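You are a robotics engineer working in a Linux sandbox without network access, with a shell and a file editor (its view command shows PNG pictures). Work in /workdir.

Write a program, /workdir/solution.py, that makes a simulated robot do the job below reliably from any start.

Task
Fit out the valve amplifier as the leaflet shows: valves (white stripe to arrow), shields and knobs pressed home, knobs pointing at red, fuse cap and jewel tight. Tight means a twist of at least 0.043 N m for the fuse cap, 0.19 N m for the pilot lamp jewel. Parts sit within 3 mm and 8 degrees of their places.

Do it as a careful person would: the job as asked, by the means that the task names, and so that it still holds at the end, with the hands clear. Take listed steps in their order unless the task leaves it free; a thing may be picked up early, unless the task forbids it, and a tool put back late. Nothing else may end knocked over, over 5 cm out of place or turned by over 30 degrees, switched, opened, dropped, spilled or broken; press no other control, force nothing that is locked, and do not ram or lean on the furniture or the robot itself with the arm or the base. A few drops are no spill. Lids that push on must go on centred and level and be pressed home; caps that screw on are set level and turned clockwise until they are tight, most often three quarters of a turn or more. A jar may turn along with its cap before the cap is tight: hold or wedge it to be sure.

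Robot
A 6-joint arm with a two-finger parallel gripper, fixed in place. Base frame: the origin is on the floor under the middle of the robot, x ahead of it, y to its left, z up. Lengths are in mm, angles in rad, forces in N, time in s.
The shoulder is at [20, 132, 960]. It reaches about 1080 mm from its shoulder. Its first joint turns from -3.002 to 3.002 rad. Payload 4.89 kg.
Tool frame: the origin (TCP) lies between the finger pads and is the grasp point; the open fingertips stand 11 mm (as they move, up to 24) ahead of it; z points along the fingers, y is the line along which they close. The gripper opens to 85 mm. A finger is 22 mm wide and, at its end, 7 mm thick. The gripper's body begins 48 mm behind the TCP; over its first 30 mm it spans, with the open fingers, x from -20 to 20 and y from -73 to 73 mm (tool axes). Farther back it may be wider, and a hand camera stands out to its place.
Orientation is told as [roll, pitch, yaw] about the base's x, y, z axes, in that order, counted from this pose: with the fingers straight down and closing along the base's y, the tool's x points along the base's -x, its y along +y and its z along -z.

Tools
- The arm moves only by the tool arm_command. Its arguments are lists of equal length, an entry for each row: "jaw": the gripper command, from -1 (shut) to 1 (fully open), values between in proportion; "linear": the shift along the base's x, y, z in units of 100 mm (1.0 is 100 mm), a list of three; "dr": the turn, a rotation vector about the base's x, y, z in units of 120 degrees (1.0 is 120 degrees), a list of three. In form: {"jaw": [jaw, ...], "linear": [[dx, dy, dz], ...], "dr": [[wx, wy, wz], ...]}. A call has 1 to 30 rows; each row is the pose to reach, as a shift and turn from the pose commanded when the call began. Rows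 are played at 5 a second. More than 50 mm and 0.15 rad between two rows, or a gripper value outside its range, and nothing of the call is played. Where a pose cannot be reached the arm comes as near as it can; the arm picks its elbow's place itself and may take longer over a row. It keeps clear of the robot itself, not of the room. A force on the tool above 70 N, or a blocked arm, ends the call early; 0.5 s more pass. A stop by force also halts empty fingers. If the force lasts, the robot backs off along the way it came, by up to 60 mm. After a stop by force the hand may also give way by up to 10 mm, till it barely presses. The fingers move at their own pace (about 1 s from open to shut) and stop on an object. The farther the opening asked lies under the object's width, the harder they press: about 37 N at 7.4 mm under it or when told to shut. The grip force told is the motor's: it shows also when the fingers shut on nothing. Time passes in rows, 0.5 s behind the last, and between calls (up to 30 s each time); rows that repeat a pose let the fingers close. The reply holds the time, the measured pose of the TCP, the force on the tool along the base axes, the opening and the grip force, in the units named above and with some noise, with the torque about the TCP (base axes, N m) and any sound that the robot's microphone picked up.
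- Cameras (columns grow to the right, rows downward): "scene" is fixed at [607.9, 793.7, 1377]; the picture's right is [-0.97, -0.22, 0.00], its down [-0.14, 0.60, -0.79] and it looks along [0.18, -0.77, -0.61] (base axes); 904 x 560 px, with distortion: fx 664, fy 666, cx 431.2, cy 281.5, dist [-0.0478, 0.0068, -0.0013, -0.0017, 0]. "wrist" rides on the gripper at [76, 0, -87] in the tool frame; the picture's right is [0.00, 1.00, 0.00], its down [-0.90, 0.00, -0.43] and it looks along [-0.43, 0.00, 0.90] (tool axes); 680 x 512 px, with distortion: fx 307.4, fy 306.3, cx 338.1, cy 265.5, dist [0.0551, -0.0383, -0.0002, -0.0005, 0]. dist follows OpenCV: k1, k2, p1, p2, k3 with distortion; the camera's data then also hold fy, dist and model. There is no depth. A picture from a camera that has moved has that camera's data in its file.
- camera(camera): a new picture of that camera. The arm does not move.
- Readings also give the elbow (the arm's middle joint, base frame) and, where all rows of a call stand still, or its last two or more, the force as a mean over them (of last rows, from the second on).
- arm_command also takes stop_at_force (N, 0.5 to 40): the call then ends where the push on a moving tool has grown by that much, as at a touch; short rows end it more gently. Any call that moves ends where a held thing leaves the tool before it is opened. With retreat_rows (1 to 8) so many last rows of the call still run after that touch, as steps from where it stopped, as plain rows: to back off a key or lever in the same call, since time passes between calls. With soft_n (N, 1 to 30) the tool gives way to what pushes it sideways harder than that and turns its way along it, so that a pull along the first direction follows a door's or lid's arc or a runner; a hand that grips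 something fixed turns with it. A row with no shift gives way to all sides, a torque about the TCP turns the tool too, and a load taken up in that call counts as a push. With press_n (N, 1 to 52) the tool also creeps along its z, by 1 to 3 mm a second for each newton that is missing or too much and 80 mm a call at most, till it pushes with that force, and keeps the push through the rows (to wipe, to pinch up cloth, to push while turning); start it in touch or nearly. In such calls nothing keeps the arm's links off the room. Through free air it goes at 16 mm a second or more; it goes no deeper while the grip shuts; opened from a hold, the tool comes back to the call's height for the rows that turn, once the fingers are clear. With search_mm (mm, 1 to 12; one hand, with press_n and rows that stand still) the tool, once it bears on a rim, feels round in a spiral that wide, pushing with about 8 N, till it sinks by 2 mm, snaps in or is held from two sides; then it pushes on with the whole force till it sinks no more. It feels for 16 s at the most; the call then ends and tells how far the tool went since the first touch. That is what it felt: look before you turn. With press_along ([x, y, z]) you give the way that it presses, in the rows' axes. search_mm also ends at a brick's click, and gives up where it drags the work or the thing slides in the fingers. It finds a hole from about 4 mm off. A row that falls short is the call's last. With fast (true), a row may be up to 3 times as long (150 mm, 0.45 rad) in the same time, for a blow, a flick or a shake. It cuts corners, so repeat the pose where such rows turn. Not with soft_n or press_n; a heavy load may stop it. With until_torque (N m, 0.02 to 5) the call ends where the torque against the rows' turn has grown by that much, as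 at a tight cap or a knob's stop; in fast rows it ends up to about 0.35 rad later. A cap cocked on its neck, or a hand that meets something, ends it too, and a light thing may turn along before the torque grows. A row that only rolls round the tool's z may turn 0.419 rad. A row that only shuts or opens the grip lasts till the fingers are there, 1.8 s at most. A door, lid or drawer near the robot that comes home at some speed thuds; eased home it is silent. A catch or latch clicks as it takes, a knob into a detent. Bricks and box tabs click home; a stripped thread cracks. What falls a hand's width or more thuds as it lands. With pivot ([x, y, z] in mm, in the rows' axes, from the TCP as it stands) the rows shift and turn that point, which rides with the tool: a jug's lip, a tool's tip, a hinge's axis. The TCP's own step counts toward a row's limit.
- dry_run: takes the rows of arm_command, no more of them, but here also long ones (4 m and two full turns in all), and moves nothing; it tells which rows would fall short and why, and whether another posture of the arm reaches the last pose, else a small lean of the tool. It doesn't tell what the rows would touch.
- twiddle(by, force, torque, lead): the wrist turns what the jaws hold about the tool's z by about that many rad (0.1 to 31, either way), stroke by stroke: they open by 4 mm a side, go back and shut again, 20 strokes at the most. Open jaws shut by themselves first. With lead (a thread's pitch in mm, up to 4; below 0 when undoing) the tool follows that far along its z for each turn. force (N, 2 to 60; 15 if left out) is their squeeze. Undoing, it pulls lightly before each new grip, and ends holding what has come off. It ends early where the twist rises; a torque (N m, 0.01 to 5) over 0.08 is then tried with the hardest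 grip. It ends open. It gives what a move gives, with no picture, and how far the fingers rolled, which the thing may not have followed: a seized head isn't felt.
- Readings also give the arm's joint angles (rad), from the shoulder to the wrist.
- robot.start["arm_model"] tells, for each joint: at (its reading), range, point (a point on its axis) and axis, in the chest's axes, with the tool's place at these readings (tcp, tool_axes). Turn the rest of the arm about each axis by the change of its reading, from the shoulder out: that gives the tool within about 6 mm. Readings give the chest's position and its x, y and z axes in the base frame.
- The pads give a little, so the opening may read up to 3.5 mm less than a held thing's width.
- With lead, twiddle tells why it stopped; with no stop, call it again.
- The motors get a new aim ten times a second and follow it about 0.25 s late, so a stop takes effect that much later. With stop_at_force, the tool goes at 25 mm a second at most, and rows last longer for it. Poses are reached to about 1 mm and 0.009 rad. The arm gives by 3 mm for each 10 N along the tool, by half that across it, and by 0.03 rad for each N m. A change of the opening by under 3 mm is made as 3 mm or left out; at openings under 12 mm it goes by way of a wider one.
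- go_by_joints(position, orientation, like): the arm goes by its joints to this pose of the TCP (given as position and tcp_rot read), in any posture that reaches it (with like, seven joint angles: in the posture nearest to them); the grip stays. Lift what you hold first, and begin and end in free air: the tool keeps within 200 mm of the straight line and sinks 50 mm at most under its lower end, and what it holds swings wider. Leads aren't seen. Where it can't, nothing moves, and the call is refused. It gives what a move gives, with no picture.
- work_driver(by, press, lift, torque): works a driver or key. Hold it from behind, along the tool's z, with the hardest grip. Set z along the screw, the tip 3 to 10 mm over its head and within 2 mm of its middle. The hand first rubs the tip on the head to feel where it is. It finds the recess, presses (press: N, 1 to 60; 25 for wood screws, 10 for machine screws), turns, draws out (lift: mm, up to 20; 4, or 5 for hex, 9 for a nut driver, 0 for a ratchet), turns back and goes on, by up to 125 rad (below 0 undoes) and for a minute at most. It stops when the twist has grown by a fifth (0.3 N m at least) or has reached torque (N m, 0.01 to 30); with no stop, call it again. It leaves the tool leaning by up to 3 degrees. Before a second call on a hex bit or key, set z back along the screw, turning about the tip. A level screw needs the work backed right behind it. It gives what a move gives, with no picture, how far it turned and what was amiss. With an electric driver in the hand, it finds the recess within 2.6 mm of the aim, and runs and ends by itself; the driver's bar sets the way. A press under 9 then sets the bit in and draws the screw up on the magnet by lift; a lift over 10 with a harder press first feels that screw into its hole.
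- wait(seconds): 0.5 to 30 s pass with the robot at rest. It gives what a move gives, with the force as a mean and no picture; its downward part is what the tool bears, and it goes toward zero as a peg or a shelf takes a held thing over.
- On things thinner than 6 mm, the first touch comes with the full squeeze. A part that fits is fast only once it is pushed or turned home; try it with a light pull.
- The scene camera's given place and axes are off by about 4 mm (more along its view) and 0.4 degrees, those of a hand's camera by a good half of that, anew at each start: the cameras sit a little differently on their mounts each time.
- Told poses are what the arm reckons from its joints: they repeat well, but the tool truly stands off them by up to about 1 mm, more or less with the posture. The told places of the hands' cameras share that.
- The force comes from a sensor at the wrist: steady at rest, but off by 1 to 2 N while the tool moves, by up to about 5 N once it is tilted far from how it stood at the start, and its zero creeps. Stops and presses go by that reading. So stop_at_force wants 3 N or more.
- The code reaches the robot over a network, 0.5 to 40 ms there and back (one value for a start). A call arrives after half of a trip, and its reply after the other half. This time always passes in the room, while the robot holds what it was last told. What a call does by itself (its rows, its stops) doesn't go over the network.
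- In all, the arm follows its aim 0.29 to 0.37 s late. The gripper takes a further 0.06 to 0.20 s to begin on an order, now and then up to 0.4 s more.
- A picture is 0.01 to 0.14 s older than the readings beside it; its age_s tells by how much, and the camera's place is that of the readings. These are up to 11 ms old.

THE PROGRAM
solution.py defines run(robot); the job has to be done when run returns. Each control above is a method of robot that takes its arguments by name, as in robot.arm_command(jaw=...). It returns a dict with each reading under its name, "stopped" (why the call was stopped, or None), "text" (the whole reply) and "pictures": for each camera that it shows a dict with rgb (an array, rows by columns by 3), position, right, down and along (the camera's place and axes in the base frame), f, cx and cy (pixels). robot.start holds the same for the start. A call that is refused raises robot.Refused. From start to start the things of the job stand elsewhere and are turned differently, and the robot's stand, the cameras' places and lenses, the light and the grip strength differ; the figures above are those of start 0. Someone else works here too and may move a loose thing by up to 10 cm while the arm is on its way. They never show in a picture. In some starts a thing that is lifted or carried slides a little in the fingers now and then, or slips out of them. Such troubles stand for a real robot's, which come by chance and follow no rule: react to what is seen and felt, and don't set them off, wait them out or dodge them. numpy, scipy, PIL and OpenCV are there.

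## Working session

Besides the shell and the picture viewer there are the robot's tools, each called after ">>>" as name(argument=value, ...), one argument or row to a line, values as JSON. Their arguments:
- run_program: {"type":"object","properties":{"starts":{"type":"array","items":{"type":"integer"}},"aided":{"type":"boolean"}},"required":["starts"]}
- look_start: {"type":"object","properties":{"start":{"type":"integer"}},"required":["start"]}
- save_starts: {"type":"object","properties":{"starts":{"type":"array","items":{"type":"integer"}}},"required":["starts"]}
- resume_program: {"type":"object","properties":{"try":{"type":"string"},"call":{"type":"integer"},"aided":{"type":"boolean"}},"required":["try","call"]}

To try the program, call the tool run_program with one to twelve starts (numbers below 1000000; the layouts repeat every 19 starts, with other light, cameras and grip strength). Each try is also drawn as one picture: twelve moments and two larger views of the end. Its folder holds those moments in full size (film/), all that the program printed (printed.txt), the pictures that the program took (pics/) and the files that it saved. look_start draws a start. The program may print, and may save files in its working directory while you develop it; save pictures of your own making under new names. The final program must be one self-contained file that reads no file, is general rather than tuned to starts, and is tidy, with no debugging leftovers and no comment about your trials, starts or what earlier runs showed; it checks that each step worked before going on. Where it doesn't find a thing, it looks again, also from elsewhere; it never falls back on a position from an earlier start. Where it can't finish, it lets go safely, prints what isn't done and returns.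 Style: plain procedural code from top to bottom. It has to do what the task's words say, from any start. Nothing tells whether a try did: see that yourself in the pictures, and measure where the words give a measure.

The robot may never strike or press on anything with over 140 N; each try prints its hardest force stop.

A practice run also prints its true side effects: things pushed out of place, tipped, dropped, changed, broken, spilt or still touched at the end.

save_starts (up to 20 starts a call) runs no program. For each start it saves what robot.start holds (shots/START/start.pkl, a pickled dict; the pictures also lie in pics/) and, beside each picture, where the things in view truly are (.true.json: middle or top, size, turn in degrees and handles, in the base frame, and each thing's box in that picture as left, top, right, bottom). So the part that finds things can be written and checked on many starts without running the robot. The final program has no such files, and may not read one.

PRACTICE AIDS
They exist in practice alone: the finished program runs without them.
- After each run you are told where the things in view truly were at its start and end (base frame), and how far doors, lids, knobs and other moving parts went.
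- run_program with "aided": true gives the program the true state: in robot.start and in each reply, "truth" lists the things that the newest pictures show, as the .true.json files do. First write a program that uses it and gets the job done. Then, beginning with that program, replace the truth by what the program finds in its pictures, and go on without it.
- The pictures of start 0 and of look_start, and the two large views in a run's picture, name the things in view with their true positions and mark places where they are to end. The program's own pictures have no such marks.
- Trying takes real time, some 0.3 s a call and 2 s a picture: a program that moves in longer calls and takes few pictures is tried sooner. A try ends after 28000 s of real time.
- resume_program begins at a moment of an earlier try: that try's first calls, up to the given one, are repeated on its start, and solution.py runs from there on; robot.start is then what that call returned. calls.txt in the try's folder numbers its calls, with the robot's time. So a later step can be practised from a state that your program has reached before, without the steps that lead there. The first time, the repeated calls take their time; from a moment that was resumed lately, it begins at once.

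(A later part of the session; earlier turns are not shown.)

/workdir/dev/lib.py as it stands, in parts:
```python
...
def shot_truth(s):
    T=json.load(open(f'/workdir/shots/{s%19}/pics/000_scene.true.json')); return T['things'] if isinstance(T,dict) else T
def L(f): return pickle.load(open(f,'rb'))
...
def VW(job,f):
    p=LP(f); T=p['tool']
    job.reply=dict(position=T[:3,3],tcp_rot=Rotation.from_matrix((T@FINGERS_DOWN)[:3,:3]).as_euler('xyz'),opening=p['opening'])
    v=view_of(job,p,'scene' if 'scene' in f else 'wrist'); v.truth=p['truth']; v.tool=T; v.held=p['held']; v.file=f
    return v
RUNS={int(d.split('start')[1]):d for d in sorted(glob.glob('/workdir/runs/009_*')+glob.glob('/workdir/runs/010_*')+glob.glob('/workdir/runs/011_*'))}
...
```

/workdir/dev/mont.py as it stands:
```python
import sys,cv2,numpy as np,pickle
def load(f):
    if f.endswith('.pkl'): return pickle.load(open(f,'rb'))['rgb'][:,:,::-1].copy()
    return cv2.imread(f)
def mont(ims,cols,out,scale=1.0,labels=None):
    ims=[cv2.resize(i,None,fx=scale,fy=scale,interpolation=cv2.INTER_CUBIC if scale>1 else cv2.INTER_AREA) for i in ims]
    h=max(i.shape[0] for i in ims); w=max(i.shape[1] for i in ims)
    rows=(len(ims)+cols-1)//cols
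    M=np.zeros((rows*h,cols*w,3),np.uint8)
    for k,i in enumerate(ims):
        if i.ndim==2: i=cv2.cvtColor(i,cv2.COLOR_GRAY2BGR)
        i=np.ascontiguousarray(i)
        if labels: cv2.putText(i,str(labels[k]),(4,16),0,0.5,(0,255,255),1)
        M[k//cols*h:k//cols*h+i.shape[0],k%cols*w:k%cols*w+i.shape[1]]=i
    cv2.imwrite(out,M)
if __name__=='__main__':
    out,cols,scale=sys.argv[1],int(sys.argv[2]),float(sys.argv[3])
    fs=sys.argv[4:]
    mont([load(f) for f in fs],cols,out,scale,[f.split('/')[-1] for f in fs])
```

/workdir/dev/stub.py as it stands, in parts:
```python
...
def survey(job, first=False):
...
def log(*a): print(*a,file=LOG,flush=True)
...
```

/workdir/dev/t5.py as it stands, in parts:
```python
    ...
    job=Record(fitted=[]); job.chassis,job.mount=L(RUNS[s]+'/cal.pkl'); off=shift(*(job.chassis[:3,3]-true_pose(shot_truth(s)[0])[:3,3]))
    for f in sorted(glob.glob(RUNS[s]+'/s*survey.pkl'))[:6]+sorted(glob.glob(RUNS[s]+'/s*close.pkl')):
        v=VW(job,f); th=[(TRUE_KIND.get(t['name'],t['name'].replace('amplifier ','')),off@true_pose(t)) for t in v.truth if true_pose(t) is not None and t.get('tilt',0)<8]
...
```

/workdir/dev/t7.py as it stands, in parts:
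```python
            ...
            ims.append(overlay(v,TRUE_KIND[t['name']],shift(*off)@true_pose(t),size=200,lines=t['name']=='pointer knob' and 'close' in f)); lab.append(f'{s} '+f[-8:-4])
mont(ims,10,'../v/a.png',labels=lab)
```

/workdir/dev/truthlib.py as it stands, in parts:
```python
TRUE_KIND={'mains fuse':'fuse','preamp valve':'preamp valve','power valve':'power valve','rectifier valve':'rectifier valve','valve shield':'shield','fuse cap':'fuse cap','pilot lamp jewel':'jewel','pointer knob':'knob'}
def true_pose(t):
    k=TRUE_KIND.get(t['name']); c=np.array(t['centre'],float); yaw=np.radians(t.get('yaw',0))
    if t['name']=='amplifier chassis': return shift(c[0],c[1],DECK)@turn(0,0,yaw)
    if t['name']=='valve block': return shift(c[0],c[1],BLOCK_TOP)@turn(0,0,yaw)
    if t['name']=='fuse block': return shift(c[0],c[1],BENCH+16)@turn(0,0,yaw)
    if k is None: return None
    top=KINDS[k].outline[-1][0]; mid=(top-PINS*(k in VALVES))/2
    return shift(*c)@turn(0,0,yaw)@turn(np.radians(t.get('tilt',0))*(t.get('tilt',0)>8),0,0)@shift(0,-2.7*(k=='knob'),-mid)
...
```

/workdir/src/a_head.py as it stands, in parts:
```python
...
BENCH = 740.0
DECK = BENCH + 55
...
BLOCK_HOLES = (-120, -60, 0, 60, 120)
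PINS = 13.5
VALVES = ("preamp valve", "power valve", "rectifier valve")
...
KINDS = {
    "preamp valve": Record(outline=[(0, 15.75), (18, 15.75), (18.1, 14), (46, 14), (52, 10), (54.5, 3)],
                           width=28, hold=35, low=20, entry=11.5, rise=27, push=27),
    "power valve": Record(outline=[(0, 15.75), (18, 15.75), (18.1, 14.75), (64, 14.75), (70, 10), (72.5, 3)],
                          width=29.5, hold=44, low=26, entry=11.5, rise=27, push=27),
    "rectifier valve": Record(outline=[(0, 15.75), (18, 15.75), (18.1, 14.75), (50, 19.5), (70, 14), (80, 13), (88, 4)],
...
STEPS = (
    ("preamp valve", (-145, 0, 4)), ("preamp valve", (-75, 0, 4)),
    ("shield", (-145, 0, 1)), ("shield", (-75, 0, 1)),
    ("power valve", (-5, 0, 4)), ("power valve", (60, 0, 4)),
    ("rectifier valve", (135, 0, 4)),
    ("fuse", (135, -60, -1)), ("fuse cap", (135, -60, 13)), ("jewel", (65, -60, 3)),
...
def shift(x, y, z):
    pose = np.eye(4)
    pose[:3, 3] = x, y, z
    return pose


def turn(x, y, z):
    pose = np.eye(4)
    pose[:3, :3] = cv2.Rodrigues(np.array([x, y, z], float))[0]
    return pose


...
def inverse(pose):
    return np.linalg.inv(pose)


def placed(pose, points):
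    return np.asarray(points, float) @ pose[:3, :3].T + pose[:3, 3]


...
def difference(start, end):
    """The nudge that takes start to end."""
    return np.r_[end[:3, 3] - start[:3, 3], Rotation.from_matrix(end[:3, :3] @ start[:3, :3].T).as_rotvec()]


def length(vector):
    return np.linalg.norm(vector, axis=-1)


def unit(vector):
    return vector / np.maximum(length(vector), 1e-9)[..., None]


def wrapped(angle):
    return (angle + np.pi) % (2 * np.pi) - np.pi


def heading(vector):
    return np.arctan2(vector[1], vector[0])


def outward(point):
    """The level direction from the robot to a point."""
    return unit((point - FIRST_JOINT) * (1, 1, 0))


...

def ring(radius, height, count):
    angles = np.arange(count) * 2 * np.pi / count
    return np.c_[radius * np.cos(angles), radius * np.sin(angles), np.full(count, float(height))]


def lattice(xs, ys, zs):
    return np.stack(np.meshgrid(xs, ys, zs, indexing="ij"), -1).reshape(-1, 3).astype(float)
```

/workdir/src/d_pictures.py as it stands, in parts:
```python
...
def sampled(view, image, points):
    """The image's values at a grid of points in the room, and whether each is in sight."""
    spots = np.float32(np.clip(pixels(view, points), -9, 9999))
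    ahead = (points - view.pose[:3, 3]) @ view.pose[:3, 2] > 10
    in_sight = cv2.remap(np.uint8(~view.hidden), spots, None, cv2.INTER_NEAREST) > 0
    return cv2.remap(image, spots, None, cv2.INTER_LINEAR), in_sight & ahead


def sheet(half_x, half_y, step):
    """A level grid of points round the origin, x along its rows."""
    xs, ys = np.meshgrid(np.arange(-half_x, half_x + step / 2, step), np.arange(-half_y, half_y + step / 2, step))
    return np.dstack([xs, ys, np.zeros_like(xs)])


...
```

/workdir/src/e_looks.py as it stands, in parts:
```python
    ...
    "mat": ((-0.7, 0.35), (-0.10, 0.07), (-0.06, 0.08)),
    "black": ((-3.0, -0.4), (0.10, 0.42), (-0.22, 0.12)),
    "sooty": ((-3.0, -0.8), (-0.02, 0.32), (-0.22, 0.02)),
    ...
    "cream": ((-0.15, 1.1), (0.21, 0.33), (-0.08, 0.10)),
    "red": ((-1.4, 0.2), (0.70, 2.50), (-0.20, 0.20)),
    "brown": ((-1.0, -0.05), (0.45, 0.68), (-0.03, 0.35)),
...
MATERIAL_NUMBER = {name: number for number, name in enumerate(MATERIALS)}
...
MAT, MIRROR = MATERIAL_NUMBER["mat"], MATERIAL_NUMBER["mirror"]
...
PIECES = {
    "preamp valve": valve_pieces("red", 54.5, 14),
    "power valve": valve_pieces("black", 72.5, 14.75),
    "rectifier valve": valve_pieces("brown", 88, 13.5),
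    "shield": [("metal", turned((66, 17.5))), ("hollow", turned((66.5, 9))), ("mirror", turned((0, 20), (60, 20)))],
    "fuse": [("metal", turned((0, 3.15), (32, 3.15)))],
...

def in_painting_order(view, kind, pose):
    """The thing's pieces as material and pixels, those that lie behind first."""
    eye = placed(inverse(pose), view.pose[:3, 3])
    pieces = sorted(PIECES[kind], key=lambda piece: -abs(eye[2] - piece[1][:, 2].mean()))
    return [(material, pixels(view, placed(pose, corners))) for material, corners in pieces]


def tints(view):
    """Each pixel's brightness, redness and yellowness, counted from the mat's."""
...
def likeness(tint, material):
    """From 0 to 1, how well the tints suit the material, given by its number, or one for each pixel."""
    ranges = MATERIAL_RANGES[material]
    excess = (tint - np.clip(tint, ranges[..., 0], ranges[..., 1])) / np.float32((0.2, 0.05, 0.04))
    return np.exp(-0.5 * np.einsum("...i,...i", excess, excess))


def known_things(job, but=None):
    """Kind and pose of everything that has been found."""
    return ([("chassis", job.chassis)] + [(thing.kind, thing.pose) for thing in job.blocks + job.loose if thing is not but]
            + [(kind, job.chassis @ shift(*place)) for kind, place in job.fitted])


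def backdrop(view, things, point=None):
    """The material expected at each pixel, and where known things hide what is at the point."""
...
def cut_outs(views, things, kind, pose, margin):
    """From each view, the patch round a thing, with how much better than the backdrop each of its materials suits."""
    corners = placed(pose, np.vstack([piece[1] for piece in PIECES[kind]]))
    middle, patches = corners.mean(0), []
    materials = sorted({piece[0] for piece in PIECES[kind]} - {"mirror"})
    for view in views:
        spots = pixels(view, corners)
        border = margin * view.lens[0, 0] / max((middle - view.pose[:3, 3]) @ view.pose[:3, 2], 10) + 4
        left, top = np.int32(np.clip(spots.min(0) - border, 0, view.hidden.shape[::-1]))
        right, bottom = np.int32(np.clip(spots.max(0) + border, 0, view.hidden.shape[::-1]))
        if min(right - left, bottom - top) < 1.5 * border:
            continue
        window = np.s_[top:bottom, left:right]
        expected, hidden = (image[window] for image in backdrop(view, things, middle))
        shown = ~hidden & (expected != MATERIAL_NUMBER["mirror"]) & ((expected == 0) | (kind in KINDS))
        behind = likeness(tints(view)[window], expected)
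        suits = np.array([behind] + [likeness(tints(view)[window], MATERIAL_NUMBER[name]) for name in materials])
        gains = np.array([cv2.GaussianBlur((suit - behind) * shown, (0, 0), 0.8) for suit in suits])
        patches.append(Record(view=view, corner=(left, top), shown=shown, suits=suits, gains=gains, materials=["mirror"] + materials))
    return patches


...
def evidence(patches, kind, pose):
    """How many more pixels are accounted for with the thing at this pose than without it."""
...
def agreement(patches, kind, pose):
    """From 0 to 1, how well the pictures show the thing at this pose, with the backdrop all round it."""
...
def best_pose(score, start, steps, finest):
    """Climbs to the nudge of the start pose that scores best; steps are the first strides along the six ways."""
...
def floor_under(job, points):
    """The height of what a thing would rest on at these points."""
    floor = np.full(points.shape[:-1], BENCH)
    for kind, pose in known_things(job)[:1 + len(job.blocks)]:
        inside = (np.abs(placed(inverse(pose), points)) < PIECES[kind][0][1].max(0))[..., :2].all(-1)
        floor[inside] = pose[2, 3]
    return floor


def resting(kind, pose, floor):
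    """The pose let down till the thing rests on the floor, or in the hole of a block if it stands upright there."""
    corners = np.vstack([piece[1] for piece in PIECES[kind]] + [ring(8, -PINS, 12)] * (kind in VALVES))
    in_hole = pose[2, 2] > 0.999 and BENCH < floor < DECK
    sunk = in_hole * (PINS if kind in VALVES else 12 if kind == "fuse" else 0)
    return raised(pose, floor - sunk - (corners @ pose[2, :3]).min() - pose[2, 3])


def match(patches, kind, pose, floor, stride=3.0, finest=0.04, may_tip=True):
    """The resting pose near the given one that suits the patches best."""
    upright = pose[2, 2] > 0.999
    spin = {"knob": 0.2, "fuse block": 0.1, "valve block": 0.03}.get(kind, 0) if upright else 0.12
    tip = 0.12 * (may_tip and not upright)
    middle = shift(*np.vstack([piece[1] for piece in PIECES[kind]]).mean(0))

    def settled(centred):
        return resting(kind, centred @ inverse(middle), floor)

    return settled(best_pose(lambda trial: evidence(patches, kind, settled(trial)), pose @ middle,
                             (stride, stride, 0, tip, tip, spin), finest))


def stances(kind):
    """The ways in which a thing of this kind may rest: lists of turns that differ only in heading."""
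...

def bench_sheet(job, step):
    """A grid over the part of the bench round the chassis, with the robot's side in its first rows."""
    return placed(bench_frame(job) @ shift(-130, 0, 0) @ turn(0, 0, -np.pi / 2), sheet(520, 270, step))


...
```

```bash
cd /workdir/dev && export OMP_NUM_THREADS=1 && python - <<'E'
s=open('../src/e_looks.py').read()
s=s.replace('"black": ((-3.0, -0.4), (0.10, 0.42), (-0.22, 0.12))','"black": ((-3.0, -0.25), (0.10, 0.42), (-0.22, 0.11))')
s=s.replace('"red": ((-1.4, 0.2), (0.70, 2.50), (-0.20, 0.20))','"red": ((-1.4, 0.2), (0.66, 2.50), (-0.20, 0.18))')
s=s.replace('''        gains = np.array([cv2.GaussianBlur((suit - behind) * shown, (0, 0), 0.8) for suit in suits])
''','''        gains = np.array([cv2.GaussianBlur((np.maximum(suit, 0.35) - behind) * shown, (0, 0), 0.8) for suit in suits])
''').replace('MATERIAL_NUMBER["mirror"]) & ((expected == 0)','MIRROR) & ((expected == MAT)')
a=s.index('def bench_sheet')
s=s[:a]
open('../src/e_looks.py','w').write(s)
open('../src/f_finding.py','w').write('''# ---------------------------------------------------------------- finding the loose things

def bench_frame(job):
    """On the bench under the middle of the chassis, with x across the chassis and away from the robot."""
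    across = job.chassis[:3, 1] * np.sign(job.chassis[:3, 1] @ outward(job.chassis[:3, 3]))
    return shift(*job.chassis[:2, 3], BENCH) @ turn(0, 0, heading(across))


def bench_sheet(job, step):
    """A grid over the bench round the chassis, with the robot's side in its first columns."""
    return placed(job.bench @ shift(-90, 0, 0), sheet(350, 600, step))


def seen_as(views, marks, points):
    """Whether each point falls on marked pixels in any of the views."""
    return np.any([np.logical_and(*sampled(view, np.uint8(mark), points)) for view, mark in zip(views, marks)], axis=0)


def bare_mat(views, points):
    return ndimage.binary_opening(seen_as(views, [likeness(tints(view), MAT) > 0.7 for view in views], points))


def promising_spots(job, views, kind, stance):
    """Where the first piece of a thing of this kind seems to be, were it resting that way."""
    things, (material, corners), step = known_things(job), PIECES[kind][0], 2.5
    grid = bench_sheet(job, step)
    floors = floor_under(job, grid)
    allowed = (ndimage.distance_transform_edt(~bare_mat(views, grid)) * step < 35) | (floors > BENCH)
    for floor in np.unique(floors):
        grid[floors == floor, 2] = placed(resting(kind, stance, floor), corners.mean(0))[2]
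    votes, voters = np.zeros(floors.shape, np.float32), 0.3
    for view in views:
        unexplained = 1 - likeness(tints(view), backdrop(view, things)[0])
        gain, in_sight = sampled(view, likeness(tints(view), MATERIAL_NUMBER[material]) * unexplained, grid)
        votes, voters = votes + gain * in_sight, voters + in_sight
    size = min(np.ptp(corners[:, 1]), 40) / step
    votes = ndimage.gaussian_filter(votes / voters, size / 4) - 0.8 * ndimage.gaussian_filter(votes / voters, size)
    votes *= allowed * np.where(floors == DECK, 0.4, 1)
    peaks = (votes == ndimage.maximum_filter(votes, int(size) + 3)) & (votes > 0.04)
    return grid[peaks][np.argsort(-votes[peaks])[:5]]


def likely_things(job, views, kind):
    """Things of this kind that the views may show besides those that are known."""
    things, corners, found = known_things(job), PIECES[kind][0][1], []
    for ways in stances(kind):
        spots = list(promising_spots(job, views, kind, ways[0]))
        if kind in VALVES and stands(ways[0]):
            spots += block_holes(job)
        for spot in spots:
            floor = floor_under(job, spot)
            starts = [resting(kind, shift(*spot) @ way @ shift(*-corners.mean(0)), floor) for way in ways]
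            patches = cut_outs(views, things, kind, starts[0], 150 if kind == "valve block" else 15 if stands(ways[0]) else 75)
            start = max(starts, key=lambda pose: evidence(patches, kind, pose))
            if kind == "valve block":
                start = max((start @ shift(x, 0, 0) for x in range(-140, 141, 20)), key=lambda pose: evidence(patches, kind, pose))
            patches = cut_outs(views, things, kind, start, 20)
            pose = match(patches, kind, start, floor, finest=0.1)
            trust = agreement(patches, kind, pose) * (0.6 if floor == DECK else 1)
            found.append(Record(kind=kind, pose=pose, views=views, trust=trust, evidence=evidence(patches, kind, pose)))
    return [thing for thing in found if thing.trust > 0.25]


def block_holes(job):
    return [placed(block.pose, (x, 0, 0)) for block in job.blocks if block.kind == "valve block" for x in BLOCK_HOLES]


def overlap(one, other):
    """Whether two things would stand in each other's room."""
    axes, radii = [], 0
    for thing in (one, other):
        corners = corners_of(thing.kind)
        axes.append(placed(thing.pose, lattice(0, 0, np.linspace(0, corners[:, 2].max(), 8)))[:, :2])
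        radii += corners[:, 0].max()
    return length(axes[0][:, None] - axes[1]).min() < 0.7 * radii


def missing(job, kind):
    """How many things of this kind have still to be found."""
    wanted = max(sum(step[0] == kind for step in STEPS), 1)
    return wanted - sum(known == kind for known, _ in known_things(job))


def find_things(job, views):
    """Adds what the views show to the known things, the big ones first."""
    for kinds in (("valve block",), ("fuse block",), ("shield",), VALVES, ("knob", "jewel", "fuse cap")):
        found = [thing for kind in kinds if missing(job, kind) for thing in likely_things(job, views, kind)]
        rivals = []
        for thing in sorted(found, key=lambda thing: -thing.evidence * thing.trust ** 0.5):
            if not any(overlap(thing, other) for other in rivals + job.loose * (thing.kind in KINDS)):
                rivals.append(thing)
        job.rivals += rivals
        for thing in sorted(rivals, key=lambda thing: -thing.trust):
            if missing(job, thing.kind):
                (job.loose if thing.kind in KINDS else job.blocks).append(thing)


''')
s=open('../src/e_looks.py').read()
s=s.replace('''def in_painting_order''','''def corners_of(kind):
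    return np.vstack([corners for _, corners in PIECES[kind]])


def in_painting_order''')
s=s.replace('np.vstack([piece[1] for piece in PIECES[kind]] + [ring(8, -PINS, 12)] * (kind in VALVES))','np.vstack([corners_of(kind)] + [ring(4, -PINS, 12)] * (kind in VALVES))').replace('np.vstack([piece[1] for piece in PIECES[kind]])','corners_of(kind)')
s=s.replace('pose[2, 2] > 0.999','stands(pose)')
s=s.replace('''        floor[inside] = pose[2, 3]
''','''        floor = np.where(inside, pose[2, 3], floor)
''')
open('../src/e_looks.py','w').write(s)
s=open('../src/a_head.py').read()
s=s.replace('''def ring(''','''def stands(pose):
    return pose[2, 2] > 0.999


def ring(''')
open('../src/a_head.py','w').write(s)
E
cat > t6.py <<'E'
from lib import *
for s in map(int,sys.argv[1:]):
    job=Record(fitted=[],blocks=[],loose=[],rivals=[]); job.chassis,job.mount=L(RUNS[s]+'/cal.pkl'); job.bench=bench_frame(job)
    off=job.chassis[:3,3]-true_pose(shot_truth(s)[0])[:3,3]
    V=[VW(job,f) for f in sorted(glob.glob(RUNS[s]+'/s*survey.pkl'))][:6]; T=sum([v.truth for v in V],[])
    t0=time.time(); out=[]; find_things(job,V)
    for th in job.rivals:
        kind,P,a=th.kind,th.pose,th.trust; nm=kind[:3]+kind[-1]
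        if not any(th is o for o in job.blocks+job.loose): out.append('!%s %.2f'%(nm,a)); continue
        c=placed(P,(0,2.7*(kind=='knob'),(KINDS[kind].outline[-1][0]-PINS*(kind in VALVES))/2)) if kind in KINDS else P[:3,3]
        t=min((t for t in T if TRUE_KIND.get(t['name'],t['name'])==kind),key=lambda t:length(c-t['centre'])); e=(c-off-t['centre'])[:2]
        out.append(nm+' %.2f'%a+('[%.1f,%.1f]'%tuple(e) if length(e)>2 else '')+(' y%.0f'%np.degrees(wrapped(heading(P[:,0])-np.radians(t['yaw']))) if kind=='knob' else '')+(' t%d/%d'%(np.degrees(np.arccos(P[2,2])),t['tilt']) if P[2,2]<.999 or t['tilt']>3 else ''))
    print(s,'%.0fs'%(time.time()-t0),[k for k in PIECES if missing(job,k) and k!='fuse'],' | '.join(out),flush=True)
    pickle.dump(known_things(job),open(RUNS[s]+'/found.pkl','wb'))
E
python t6.py 0 1 2 3 6 > /tmp/a 2>&1 & python t6.py 8 10 11 12 14 > /tmp/b 2>&1; wait; cat /tmp/a /tmp/b
```

```text
0 7s [] valk 0.52 | fusk 0.90 | !fusk 0.28 | shid 0.88[-1.9,2.1] | shid 0.86 | powe 0.62 | !rece 0.43 | pree 0.58 | pree 0.59 | powe 0.68 | !powe 0.34 | !rece 0.31 | rece 0.53[334.7,-290.9] t31/0 | !rece 0.52 | !pree 0.25 | knob 0.95 y-3 | knob 0.94 y-1 | knob 0.94 y0 | fusp 0.72 | jewl 0.92 | !fusp 0.38 | !fusp 0.26
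1 7s [] valk 0.60 | fusk 0.90 | !fusk 0.37 | shid 0.87 | shid 0.55[-126.1,-328.8] | !shid 0.45 | powe 0.63 | pree 0.57 | rece 0.59 | powe 0.67 t81/91 | pree 0.62 | !powe 0.37 | !powe 0.26 | !powe 0.32 | !rece 0.46 | !rece 0.44 | knob 0.91 y-0 | knob 0.92 y-2 | knob 0.92 y-1 | fusp 0.72 | jewl 0.80 | !fusp 0.34
2 7s [] valk 0.61 | fusk 0.89 | !fusk 0.32 | shid 0.82[-1.5,1.4] | shid 0.58[-97.1,-310.4] | !shid 0.41 | powe 0.62 | pree 0.65 | rece 0.52 | powe 0.71 t93/91 | pree 0.65 | !powe 0.34 | !rece 0.29 | !rece 0.32 | knob 0.92 y-1 | knob 0.89 y-1 | knob 0.90 y3 | jewl 0.87 | fusp 0.70 | !fusp 0.43 | !knob 0.28
3 7s [] valk 0.64 | fusk 0.89 | !fusk 0.29 | shid 0.86[-0.2,3.2] | shid 0.63[-218.9,-203.0] | !shid 0.62 | !shid 0.59 | !shid 0.46 | powe 0.62 | powe 0.80 t91/91 | rece 0.44 | pree 0.61 | pree 0.43[-2.8,-3.0] t85/29 | !powe 0.34 | !rece 0.30 | !rece 0.25 | knob 0.89 y-1 | knob 0.92 y-0 | jewl 0.89 | knob 0.91 y-3 | fusp 0.67 | !fusp 0.44 | !fusp 0.30 | !knob 0.26 | !fusp 0.30
6 7s [] valk 0.60 | fusk 0.90 | shid 0.83 | shid 0.63[81.9,-415.2] | !shid 0.40 | powe 0.58 | pree 0.57 | powe 0.57[1.1,-2.6] t90/91 | rece 0.51 | pree 0.66 | !powe 0.46 | !rece 0.30 | knob 0.93 y2 | knob 0.92 y2 | knob 0.89 y-1 | jewl 0.90 | !fusp 0.43 | fusp 0.72 | !fusp 0.34
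8 7s [] valk 0.66 | fusk 0.87 | !fusk 0.38 | !fusk 0.40 | shid 0.86 | shid 0.91 | !shid 0.61 | !shid 0.57 | powe 0.66 | !rece 0.45 | pree 0.61 | pree 0.71 | !powe 0.31 | powe 0.68 t88/91 | !rece 0.28 | rece 0.47[-177.3,-643.5] t31/0 | knob 0.93 y1 | knob 0.93 y-3 | knob 0.93 y-5 | !fusp 0.27 | fusp 0.69 | !knob 0.31 | jewl 0.78[1.5,1.8]
10 7s [] valk 0.70 | fusk 0.88 | shid 0.82 | shid 0.84 | !shid 0.48 | pree 0.60 | powe 0.62 | rece 0.58 t84/86 | powe 0.74[-1.2,-2.4] t93/91 | pree 0.67 | !powe 0.41 | knob 0.92 y1 | knob 0.92 y1 | fusp 0.69 | jewl 0.91 | knob 0.78[-1.6,5.0] y-180 | !fusp 0.34
11 7s [] valk 0.73 | fusk 0.90 | !fusk 0.33 | shid 0.85 | shid 0.87 | rece 0.58 | powe 0.60 | powe 0.64 t91/91 | pree 0.60 | pree 0.64 t95/93 | !rece 0.27 | !rece 0.29 | !rece 0.34 | knob 0.94 y1 | knob 0.90 y-1 | knob 0.92 y1 | fusp 0.69 | jewl 0.91 | !jewl 0.61 | !jewl 0.63
12 8s [] valk 0.70 | fusk 0.60[-2.8,1.9] | !fusk 0.35 | !fusk 0.27 | shid 0.89 | shid 0.89 | !shid 0.63 | !shid 0.49 | powe 0.68 | powe 0.80 t91/91 | rece 0.51 t35/37 | pree 0.65 | pree 0.50 t57/55 | !powe 0.39 | !rece 0.27 | !rece 0.31 | !rece 0.28 | knob 0.94 y1 | knob 0.93 y-0 | knob 0.91 y1 | jewl 0.90 | fusp 0.75 | !fusp 0.38 | !fusp 0.27 | !knob 0.26 | !jewl 0.28
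14 7s [] valk 0.60 | fusk 0.89 | shid 0.87 | shid 0.90 | !shid 0.26 | !shid 0.67 | powe 0.62 | pree 0.68 | rece 0.50 | pree 0.56 | powe 0.59[3.5,-2.2] t88/91 | !powe 0.41 | !powe 0.25 | knob 0.90 y3 | knob 0.92 y-2 | knob 0.91 y-2 | !fusp 0.40 | fusp 0.75 | jewl 0.84 | !fusp 0.35
```

```bash
cd /workdir/dev && export OMP_NUM_THREADS=1 && python - <<'E'
s=open('../src/f_finding.py').read()
s=s.replace('''    allowed = (ndimage.distance_transform_edt(~bare_mat(views, grid)) * step < 35) | (floors > BENCH)
''','''    allowed = on_mat(job, views, step)
''').replace('''def bare_mat(views, points):
    return ndimage.binary_opening(seen_as(views, [likeness(tints(view), MAT) > 0.7 for view in views], points))
''','''def on_mat(job, views, step):
    """Which points of the bench sheet the views show to lie on the mat, be it bare there or not."""
    grid = bench_sheet(job, step)
    bare = ndimage.binary_opening(seen_as(views, [likeness(tints(view), MAT) > 0.7 for view in views], grid), iterations=2)
    near = ndimage.distance_transform_edt(~bare & (floor_under(job, grid) == BENCH), step) < 40
    return ndimage.distance_transform_edt(near, step) > 46
''')
open('../src/f_finding.py','w').write(s)
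E
sed -i "s/out.append('!%s %.2f'%(nm,a)); continue/out+=['!%s %.2f'%(nm,a)]*int(a>.35); continue/; s/        out.append(nm+' %.2f'%a/        if a<.5 or length(e)>2 or P[2,2]<.999 or kind=='shield': out.append(nm+' %.2f'%a/" t6.py
python t6.py 0 1 2 3 6 > /tmp/a 2>&1 & python t6.py 8 10 11 12 14 > /tmp/b 2>&1; wait; cat /tmp/a /tmp/b
```

```text
0 9s [] shid 0.88[-1.9,2.1] | shid 0.86 | !rece 0.43 | !rece 0.49 | rece 0.51[333.0,-553.2] t37/0 | !fusp 0.38
1 8s [] !fusk 0.37 | !fusk 0.37 | shid 0.83 | shid 0.87 | !shid 0.46 | !shid 0.55 | !shid 0.45 | powe 0.67 t81/91 | !powe 0.40 | !rece 0.51 | !rece 0.39 | !rece 0.36
2 8s [] shid 0.83 | shid 0.82[-1.5,1.4] | !shid 0.54 | !shid 0.58 | !shid 0.41 | powe 0.71 t93/91 | !fusp 0.43 | !fusp 0.35
3 8s [] shid 0.86[-0.2,3.2] | shid 0.63[-218.9,-203.0] | !shid 0.62 | !shid 0.59 | !shid 0.46 | powe 0.80 t91/91 | rece 0.44 | pree 0.43[-2.8,-3.0] t85/29 | !rece 0.37 | !fusp 0.44
6 8s [] shid 0.83 | shid 0.83 | !shid 0.58 | !shid 0.63 | !shid 0.40 | powe 0.66 t92/91 | !powe 0.47 | !fusp 0.43
8 8s [] !fusk 0.59 | !fusk 0.35 | shid 0.86 | shid 0.91 | !shid 0.61 | !shid 0.57 | !shid 0.52 | !rece 0.45 | powe 0.68 t88/91 | rece 0.49[-178.1,-646.3] t33/0 | jewl 0.78[1.5,1.8]
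10 9s [] shid 0.82 | shid 0.84 | !shid 0.38 | !shid 0.48 | rece 0.58 t84/86 | powe 0.74[-1.2,-2.4] t93/91 | !powe 0.41 | knob 0.78[-1.6,5.0] y-180
11 8s [] shid 0.85 | shid 0.87 | !shid 0.36 | powe 0.64 t91/91 | pree 0.64 t95/93 | !jewl 0.61 | !jewl 0.63
12 8s [] fusk 0.60[-2.8,1.9] | !fusk 0.35 | shid 0.89 | shid 0.89 | !shid 0.63 | !shid 0.63 | !shid 0.49 | powe 0.80 t91/91 | rece 0.51 t35/37 | pree 0.50 t57/55 | !powe 0.36 | !rece 0.45 | !fusp 0.38
14 8s [] shid 0.87 | shid 0.90 | !shid 0.67 | powe 0.59[3.5,-2.2] t88/91 | !powe 0.41 | !fusp 0.40
```

```bash
cd /workdir/dev && export OMP_NUM_THREADS=1 && cat > t10.py <<'E'
from lib import *
ims=[]
for s in map(int,sys.argv[1:]):
    job=Record(fitted=[],blocks=[],loose=[],rivals=[]); job.chassis,job.mount=L(RUNS[s]+'/cal.pkl'); job.bench=bench_frame(job)
    V=[VW(job,f) for f in sorted(glob.glob(RUNS[s]+'/s*survey.pkl'))][:6]; find_things(job,V)
    G=bench_sheet(job,1.25); S=[sampled(v,v.rgb,G) for v in V]
    im=np.uint8(sum(a*b[...,None] for a,b in S)/(sum(b*1. for a,b in S)[...,None]+1e-3))[...,::-1].copy()
    m=cv2.resize(np.uint8(on_mat(job,V,2.5)),im.shape[1::-1]); cv2.drawContours(im,cv2.findContours(m,cv2.RETR_LIST,1)[0],-1,(255,0,255),1)
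    for th in job.rivals:
        if th.trust<.35: continue
        p=np.int32((placed(inverse(job.bench),th.pose[:3,3])[:2]+(440,600))/1.25); cv2.circle(im,tuple(p.tolist()),3,(0,255,255),-1); cv2.putText(im,'%s %.2f'%(th.kind[:4],th.trust),tuple(p.tolist()),0,.45,(0,255,255))
    ims.append(im)
mont(ims,3,'../v/a.png')
E
python t10.py 3 0 8
```

```text
(no output)
```

View /workdir/v/a.png

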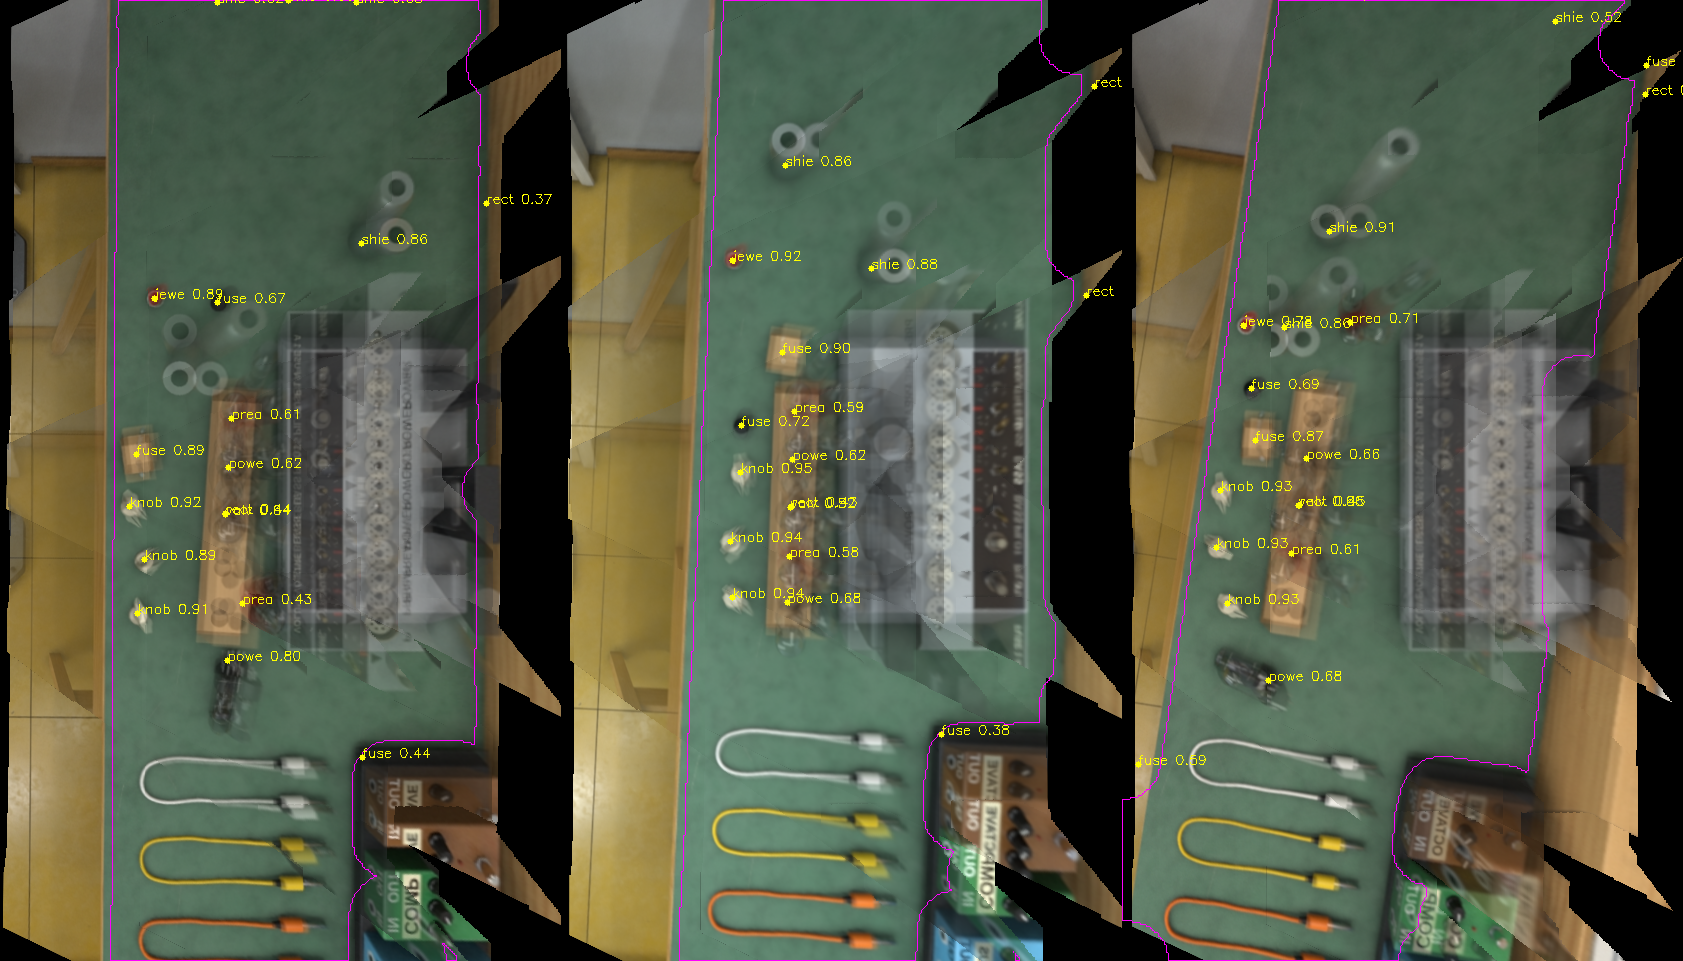

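```bash
cd /workdir/dev && export OMP_NUM_THREADS=1 && python - <<'E'
s=open('../src/f_finding.py').read()
a=s.index('def bench_sheet'); b=s.index('def promising_spots')
s=s[:a]+'''def seen_as(views, marks, points):
    """Whether each point falls on marked pixels in any of the views that look down on it steeply."""
    return np.any([np.logical_and(*sampled(view, np.uint8(mark), points)) & (unit(view.pose[:3, 3] - points)[..., 2] > 0.72)
                   for view, mark in zip(views, marks)], axis=0)


def map_bench(job, views):
    """Notes how far the mat reaches, and points on whatever stands on or behind it that isn't of this job."""
    grid = placed(job.bench, BENCH_SHEET)
    bare = ndimage.binary_opening(seen_as(views, [likeness(tints(view), MAT) > 0.7 for view in views], grid), iterations=2)
    near = ndimage.distance_transform_edt(~bare & (floor_under(job, grid) == BENCH), CELL) < 40
    job.mat |= ndimage.distance_transform_edt(near, CELL) > 42


def mat_margin(job, points):
    """How far inside the mat's edge the points lie."""
    cells = (placed(inverse(job.bench), points) - BENCH_SHEET[0, 0]) / CELL
    return ndimage.map_coordinates(ndimage.distance_transform_edt(job.mat, CELL), (cells[:, 1], cells[:, 0]), order=0)


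'''+s[b:]
s=s.replace('''def bench_frame''','''CELL = 2.5
BENCH_SHEET = sheet(350, 540, CELL) - (90, 0, 0)


def bench_frame''')
s=s.replace('''    things, (material, corners), step = known_things(job), PIECES[kind][0], 2.5
    grid = bench_sheet(job, step)
''','''    things, (material, corners), grid = known_things(job), PIECES[kind][0], placed(job.bench, BENCH_SHEET)
''').replace('''    allowed = on_mat(job, views, step)
''','').replace('40) / step','40) / CELL').replace('votes *= allowed *','votes *= job.mat *').replace('[:5]]','[:7]]')
s=s.replace('if thing.trust > 0.25]','if thing.trust > 0.25 and mat_margin(job, [thing.pose[:3, 3]])[0] > 4]')
open('../src/f_finding.py','w').write(s)
E
sed -i "s/find_things(job,V)/job.mat=np.zeros(BENCH_SHEET.shape[:2],bool); map_bench(job,V); find_things(job,V)/" t6.py
python t6.py 0 1 2 3 6 > /tmp/a 2>&1 & python t6.py 8 10 11 12 14 > /tmp/b 2>&1; wait; cat /tmp/a /tmp/b
```

```text
0 9s [] shid 0.88[-1.9,2.1] | shid 0.86 | rece 0.43
1 9s [] shid 0.83 | shid 0.87 | powe 0.67 t81/91
2 8s [] shid 0.83 | shid 0.82[-1.5,1.4] | powe 0.71 t93/91
3 9s [] shid 0.84 | shid 0.86[-0.2,3.2] | powe 0.80 t91/91 | rece 0.44 | pree 0.43[-2.8,-3.0] t85/29
6 9s [] shid 0.83 | shid 0.83 | powe 0.66 t92/91
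8 8s [] shid 0.86 | shid 0.91 | rece 0.45 | powe 0.68 t88/91 | jewl 0.78[1.5,1.8]
10 9s [] shid 0.82 | shid 0.84 | !shid 0.52 | rece 0.58 t84/86 | powe 0.74[-1.2,-2.4] t93/91 | !powe 0.41 | knob 0.78[-1.6,5.0] y-180
11 9s [] shid 0.85 | shid 0.87 | powe 0.64 t91/91 | pree 0.64 t95/93
12 9s [] fusk 0.60[-2.8,1.9] | shid 0.89 | shid 0.89 | powe 0.80 t91/91 | rece 0.51 t35/37 | pree 0.50 t57/55
14 9s [] shid 0.87 | shid 0.90 | powe 0.59[3.5,-2.2] t88/91
```

```bash
cd /workdir/dev && export OMP_NUM_THREADS=1 && python - <<'E'
s=open('../src/e_looks.py').read()
a=s.index('def match(')
s=s[:a]+'''def leans(kind, pose):
    return not stands(pose) and abs(pose[2, 2] - np.cos(LYING_TILT[kind])) > 1e-3


def match(patches, kind, pose, floor, stride=3.0, finest=0.1):
    """The resting pose near the given one that suits the patches best."""
    spin = {"knob": 0.2, "fuse block": 0.1, "valve block": 0.03}.get(kind, 0) if stands(pose) else 0.12
    tip, middle = 0.12 * leans(kind, pose), shift(*corners_of(kind).mean(0))

    def settled(centred):
        return resting(kind, centred @ inverse(middle), floor)

    return settled(best_pose(lambda trial: evidence(patches, kind, settled(trial)), pose @ middle,
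                             (stride, stride, 0, tip, tip, spin), finest))


def stances(kind):
    """The ways in which a thing of this kind may rest: lists of turns that differ only in heading."""
    headings = [turn(0, 0, yaw) for yaw in np.radians(np.arange(0, 360, 20))]
    ways = [headings[:9], headings[9:]] if kind == "knob" else [headings[:1] if kind in KINDS else headings[:9]]
    tilts = [LYING_TILT[kind], 1.0, 0.55] if kind in VALVES else [LYING_TILT[kind]] if kind in LYING_TILT else []
    return ways + [[way @ turn(0, tilt, 0) for way in headings] for tilt in tilts]


'''
s=s.replace('''def corners_of''','''LYING_TILT = {"preamp valve": 1.62, "power valve": 1.59, "rectifier valve": 1.5}


def corners_of''').replace('}\n\n\nLYING','}\nLYING')
open('../src/e_looks.py','w').write(s)
s=open('../src/f_finding.py').read()
s=s.replace('''            trust = agreement(patches, kind, pose) * (0.6 if floor == DECK else 1)
            found.append(Record(kind=kind, pose=pose, views=views, trust=trust, evidence=evidence(patches, kind, pose)))
    return [thing for thing in found if thing.trust > 0.25 and mat_margin(job, [thing.pose[:3, 3]])[0] > 4]
''','''            found.append(Record(kind=kind, pose=pose, floor=floor, views=views, evidence=evidence(patches, kind, pose),
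                                trust=agreement(patches, kind, pose) * plausibility(job, kind, pose, floor)))
    return [thing for thing in found if thing.trust > 0.25]


def plausibility(job, kind, pose, floor):
    """From 0 to 1, how likely a thing is to rest like this: on the mat, outside the others, leaning only on them."""
    middle = corners_of(kind).mean(0)
    core, shell = (placed(pose, middle + (corners_of(kind) - middle) * size) for size in (0.65, 1.4))
    if mat_margin(job, core).mean() < 4 or not stands(pose) and (core[:, 2] < floor_under(job, core)).any():
        return 0
    if leans(kind, pose):
        return 0.9 if (np.maximum(shell[:, 2], floor) < floor_under(job, shell)).any() else 0.5
    return 0.6 if floor == DECK else 1
''')
s+='''def stripe_signs(views, things, pose):
    """For every second degree round a valve's base, how clearly the stripe shows there, and how well it is seen."""
    points = placed(pose @ turn(0, 0, -np.pi / 2), [ring(15.9, height, 180) for height in np.linspace(2, 16, 12)])
    normals = unit(points[0] - points[0].mean(0))
    signs, weights = np.zeros(180), np.zeros(180)
    for view in views:
        light, in_sight = sampled(view, np.log(view.rgb[..., 1:].mean(-1) + 10), points)
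        covered, _ = sampled(view, np.uint8(backdrop(view, things, placed(pose, (0, 0, 9)))[1]), points)
        ridge = np.minimum(light - np.roll(light, 6, 1), light - np.roll(light, -6, 1)).reshape(4, 3, 180).mean(1)
        sight = view.pose[:3, 3] - points[6]
        square_on = np.einsum("ij,ij->i", normals, unit(sight - np.outer(sight @ pose[:3, 2], pose[:3, 2])))
        size = np.einsum("ij,ij->i", normals, sight) / length(sight) ** 3 * view.lens[0, 0] ** 2
        weight = size * (square_on > 0.6) * (in_sight & (covered == 0)).all(0)
        signs, weights = signs + weight * (ridge.min(0) + ridge.mean(0)) / 2, weights + weight
        DBG.append((light, weight))
    return signs / (weights + 0.1), weights


'''
open('../src/f_finding.py','w').write(s)
E
sed -i "s/pickle.dump(known_things(job),/pickle.dump([(t.kind,t.pose,t.floor) for t in job.blocks+job.loose],/; s/ or kind=='shield'//" t6.py
python t6.py 0 1 2 3 6 > /tmp/a 2>&1 & python t6.py 8 10 11 12 14 > /tmp/b 2>&1; wait; cat /tmp/a /tmp/b
cat >> lib.py <<'E'
DBG=[]
def JOB(s):
    job=Record(fitted=[],rivals=[]); job.chassis,job.mount=L(RUNS[s]+'/cal.pkl'); job.bench=bench_frame(job)
    th=[Record(kind=k,pose=P,floor=f) for k,P,f in L(RUNS[s]+'/found.pkl')]; job.blocks=th[:2]; job.loose=th[2:]
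    job.off=job.chassis[:3,3]-true_pose(shot_truth(s)[0])[:3,3]
    return job
E
cat > t11.py <<'E'
from lib import *
from collections import defaultdict
D=defaultdict(list); ims=[]; lab=[]
for s in RUNS:
    job=JOB(s); V=[VW(job,f) for f in sorted(glob.glob(RUNS[s]+'/s*survey.pkl'))][:6]
    for f in sorted(glob.glob(RUNS[s]+'/s*close.pkl')):
        v=VW(job,f); t=min((t for t in v.truth if t['name'] in TRUE_KIND),key=lambda t:length((t['centre']-v.tool[:3,3])[:2])); k=TRUE_KIND[t['name']]; Q=true_pose(t)
        if k=='fuse':
            D[k].append(np.r_[(job.blocks[1].pose[:3,3]-Q[:3,3]-job.off)[:2],0,0,0,0,0,0]); continue
        p=min((p for p in job.loose if p.kind==k),key=lambda p:length(p.pose[:3,3]-Q[:3,3])); th=known_things(job,p)
        pa=cut_outs([v],th,k,p.pose,10); P=match(pa,k,p.pose,p.floor,1.5,0.08); ag=agreement(pa,k,P)
        if length(p.pose[:3,3]-Q[:3,3])>10: print('moved',s,k,ag); continue
        R=v.tool[:3,:3]
        D[k].append(np.r_[((P-Q)[:3,3]-job.off)@R[:,:2],(P-p.pose)[:3,3]@R[:,:2],((p.pose-Q)[:3,3]-job.off)@R[:,:2],ag,np.degrees(difference(Q,P)[5])*(k=='knob')])
        job.loose=[o for o in job.loose if o is not p]
        if k in VALVES:
            Pt=shift(*P[:3,3])@turn(0,0,heading(Q[:,0])); h=VW(job,f.replace('s%03d'%int(f[-12:-9]),'s%03d'%(int(f[-12:-9])+1)).replace('close','held'))
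            th_=min((t for t in h.truth if t['name']==k),key=lambda t:length(t['centre']-h.tool[:3,3])); Ph=h.tool@inverse(h.held[1]); Ph=Ph@turn(0,0,np.radians(th_['yaw'])-heading(Ph[:,0]))
            o=[]
            for vs,PP in ((V,shift(*p.pose[:3,3])@turn(0,0,heading(Q[:,0]))),([v],Pt),([h],Ph)):
                DBG.clear(); sg,w=stripe_signs(vs,th,PP); i=np.argmax(sg); sec=np.roll(sg,-i)[8:-8].max()
                o.append('%4d s%.2f/%.2f w%.1f'%((i*2+180)%360-180,sg[i],sec,w[0]))
                li,we=max(DBG,key=lambda d:d[1][0]); im=np.roll(li,50,1)[::-1,:100]; ims.append(cv2.resize(np.uint8(np.clip((im-np.median(im))*150+90,0,255)),(300,48))); lab.append(s)
            print(s,k[:3],' | '.join(o))
for k in D:
    a=np.array(D[k]); print(k,len(a),'mean',a.mean(0),'sd',a.std(0),'minag',a[:,6].min().round(2))
print(np.array(D['knob'])[:,7].round(1))
mont(ims,6,'../v/a.png',labels=lab)
E
python t11.py
```

```text
0 11s [] shid 0.88[-1.9,2.1] | rece 0.44
1 11s [] !shid 0.44 | powe 0.65 t91/91
2 11s [] shid 0.82[-1.5,1.4] | !shid 0.56 | powe 0.71 t91/91
3 11s [] shid 0.86[-0.2,3.2] | powe 0.79 t91/91 | rece 0.44 | pree 0.48 t29/29
6 12s [] powe 0.66 t91/91 | !powe 0.46
8 11s [] rece 0.45 | powe 0.68 t91/91 | jewl 0.78[1.5,1.8]
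10 12s [] !shid 0.52 | !shid 0.39 | !shid 0.54 | rece 0.59 t85/86 | powe 0.73 t91/91
11 12s [] powe 0.63 t91/91 | pree 0.64 t92/93
12 12s [] fusk 0.60[-2.8,1.9] | powe 0.81 t91/91 | rece 0.46 t36/37 | pree 0.45 t54/55
14 11s [] powe 0.59[3.7,-2.1] t91/91
0 pre    4 s0.36/0.00 w0.8 |    2 s0.63/0.01 w0.9 |   -2 s0.72/0.00 w2.0
0 pre    2 s0.43/0.00 w0.8 |    0 s0.32/0.00 w0.3 |   -6 s0.13/0.00 w0.7
0 pow   -2 s0.40/0.00 w0.7 |    2 s0.36/0.00 w0.5 |    2 s0.00/0.00 w1.2
0 pow    0 s0.26/0.00 w0.9 |    0 s0.60/0.01 w0.9 |   -4 s0.90/0.00 w2.1
0 rec  138 s0.41/0.40 w0.8 |   -8 s0.49/0.01 w0.5 |   -4 s0.63/0.00 w1.4
1 pre    0 s0.92/0.00 w0.5 |    0 s0.76/0.09 w1.2 |    6 s0.85/0.01 w2.3
1 pre    0 s0.78/0.01 w1.0 |    0 s1.09/0.00 w1.2 |   -4 s0.81/0.00 w2.5
1 pow   -2 s0.85/0.00 w1.0 |    2 s0.72/0.02 w0.9 |    4 s1.03/0.00 w2.1
1 rec    0 s0.62/0.03 w0.9 |   -2 s0.69/0.00 w0.6 |    2 s0.29/0.00 w1.8
moved 1 knob 0.0
moved 1 knob 0.0
10 pre    0 s0.69/0.02 w0.8 |    0 s0.58/0.00 w0.5 |    0 s0.28/0.00 w1.1
10 pre   42 s0.07/0.00 w0.0 |   -4 s0.60/0.00 w0.5 |   -2 s0.23/0.00 w1.1
10 pow   -6 s0.94/0.00 w0.9 |   -4 s0.31/0.00 w0.3 |    0 s0.23/0.01 w0.9
11 pre    4 s0.43/0.00 w0.5 |    0 s0.00/0.00 w0.0 |    0 s0.00/0.00 w0.0
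11 pow    0 s0.57/0.01 w0.3 |    0 s0.17/0.01 w0.3 |    2 s0.09/0.00 w0.0
11 rec   -2 s0.66/0.00 w0.9 |    4 s0.03/0.00 w0.0 |   -2 s0.03/0.00 w0.1
12 pre    2 s0.69/0.01 w0.6 |    0 s0.64/0.00 w0.8 |   -6 s0.50/0.00 w1.8
12 pow   -2 s0.42/0.00 w0.8 |    0 s0.55/0.00 w0.6 |   -8 s0.41/0.00 w1.6
14 pre   -2 s0.94/0.00 w0.6 |    0 s0.75/0.05 w0.8 |    0 s0.67/0.02 w1.8
14 pre    0 s1.04/0.01 w0.8 |    0 s0.82/0.00 w0.8 |   -4 s0.54/0.00 w1.8
14 pow   -2 s0.95/0.01 w0.8 |    0 s0.54/0.00 w0.6 |    4 s0.57/0.00 w0.0
14 rec    0 s0.62/0.02 w0.9 |    0 s0.48/0.00 w0.4 |   -2 s0.34/0.00 w1.0
2 pre   -4 s0.88/0.01 w0.8 |   -2 s0.94/0.00 w0.9 |   -2 s1.01/0.00 w2.1
2 pre    0 s1.02/0.05 w0.6 |    0 s0.71/0.05 w0.8 |    2 s0.84/0.03 w1.8
2 pow   -6 s0.80/0.00 w0.8 |   -2 s0.42/0.00 w0.5 |    2 s0.69/0.01 w1.4
2 rec   -2 s0.62/0.02 w0.7 |   -2 s0.82/0.02 w0.6 |   -2 s0.70/0.06 w1.9
3 pre    0 s0.70/0.00 w0.8 |   -2 s0.92/0.00 w0.9 |   -4 s0.90/0.00 w2.0
3 pow   -2 s0.46/0.00 w1.0 |   -2 s0.63/0.02 w0.7 |   -4 s0.90/0.00 w1.8
3 rec   -4 s0.61/0.17 w0.8 |   -2 s0.34/0.01 w0.6 |   -2 s0.94/0.00 w1.7
6 pre    0 s1.09/0.07 w0.6 |    0 s0.77/0.02 w1.1 |    4 s1.00/0.04 w2.4
6 pre   -2 s0.86/0.04 w0.9 |    0 s1.02/0.00 w1.1 |    0 s1.19/0.00 w2.4
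6 pow   -2 s0.83/0.00 w0.8 |    0 s0.74/0.03 w0.9 |    4 s1.19/0.04 w2.3
6 rec   -2 s0.54/0.00 w0.7 |    0 s0.52/0.00 w0.6 |   -2 s0.96/0.02 w1.8
8 pre    0 s0.00/0.00 w0.0 |    0 s0.82/0.00 w1.0 |    2 s1.18/0.02 w2.4
8 pre    0 s0.52/0.03 w0.9 |    0 s0.58/0.02 w0.9 |    4 s0.85/0.00 w1.9
8 pow   -2 s0.48/0.07 w0.4 |    0 s0.23/0.00 w0.6 |    4 s0.59/0.00 w1.4
8 rec    0 s0.43/0.09 w0.8 |    0 s0.51/0.01 w0.6 |    8 s0.51/0.03 w1.9
preamp valve 17 mean [-0.32 -0.05 -0.07  0.03 -0.26 -0.08  0.59  0.  ] sd [0.72 0.49 0.32 0.36 0.71 0.59 0.13 0.  ] minag 0.41
shield 17 mean [ 2.15  0.31  1.25 -0.51  0.9   0.82  0.85  0.  ] sd [0.83 0.45 0.96 0.45 0.95 0.55 0.03 0.  ] minag 0.76
power valve 11 mean [-0.28 -0.12 -0.03  0.25 -0.25 -0.38  0.67  0.  ] sd [0.42 0.47 0.4  0.45 0.46 0.56 0.05 0.  ] minag 0.58
rectifier valve 8 mean [ 0.86  0.23  1.2   0.25 -0.33 -0.02  0.49  0.  ] sd [0.74 0.64 0.96 0.52 0.64 0.65 0.15 0.  ] minag 0.09
fuse 9 mean [-0.23  0.37  0.    0.    0.    0.    0.    0.  ] sd [1.06 0.68 0.   0.   0.   0.   0.   0.  ] minag 0.0
fuse cap 8 mean [ 0.99  0.22  0.83 -0.03  0.16  0.26  0.79  0.  ] sd [0.52 0.4  0.47 0.21 0.42 0.27 0.03 0.  ] minag 0.73
jewel 8 mean [ 1.18  0.06  1.17 -0.35  0.    0.41  0.9   0.  ] sd [0.51 0.48 1.2  0.67 0.85 0.91 0.01 0.  ] minag 0.89
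knob 28 mean [ 0.26 -0.02  0.26  0.1   0.   -0.11  0.91  0.06] sd [0.46 0.58 0.4  0.34 0.55 0.48 0.02 1.03] minag 0.86
[-1.  -1.2  0.3 -0.6  0.   0.9  0.6 -1.1 -1.7 -0.8  0.9  0.6 -0.3  0.4  0.4  0.5 -0.3 -0.9  1.6 -0.7 -0.2 -0.   0.3  0.3  1.9 -1.9  1.3  2.6]
```

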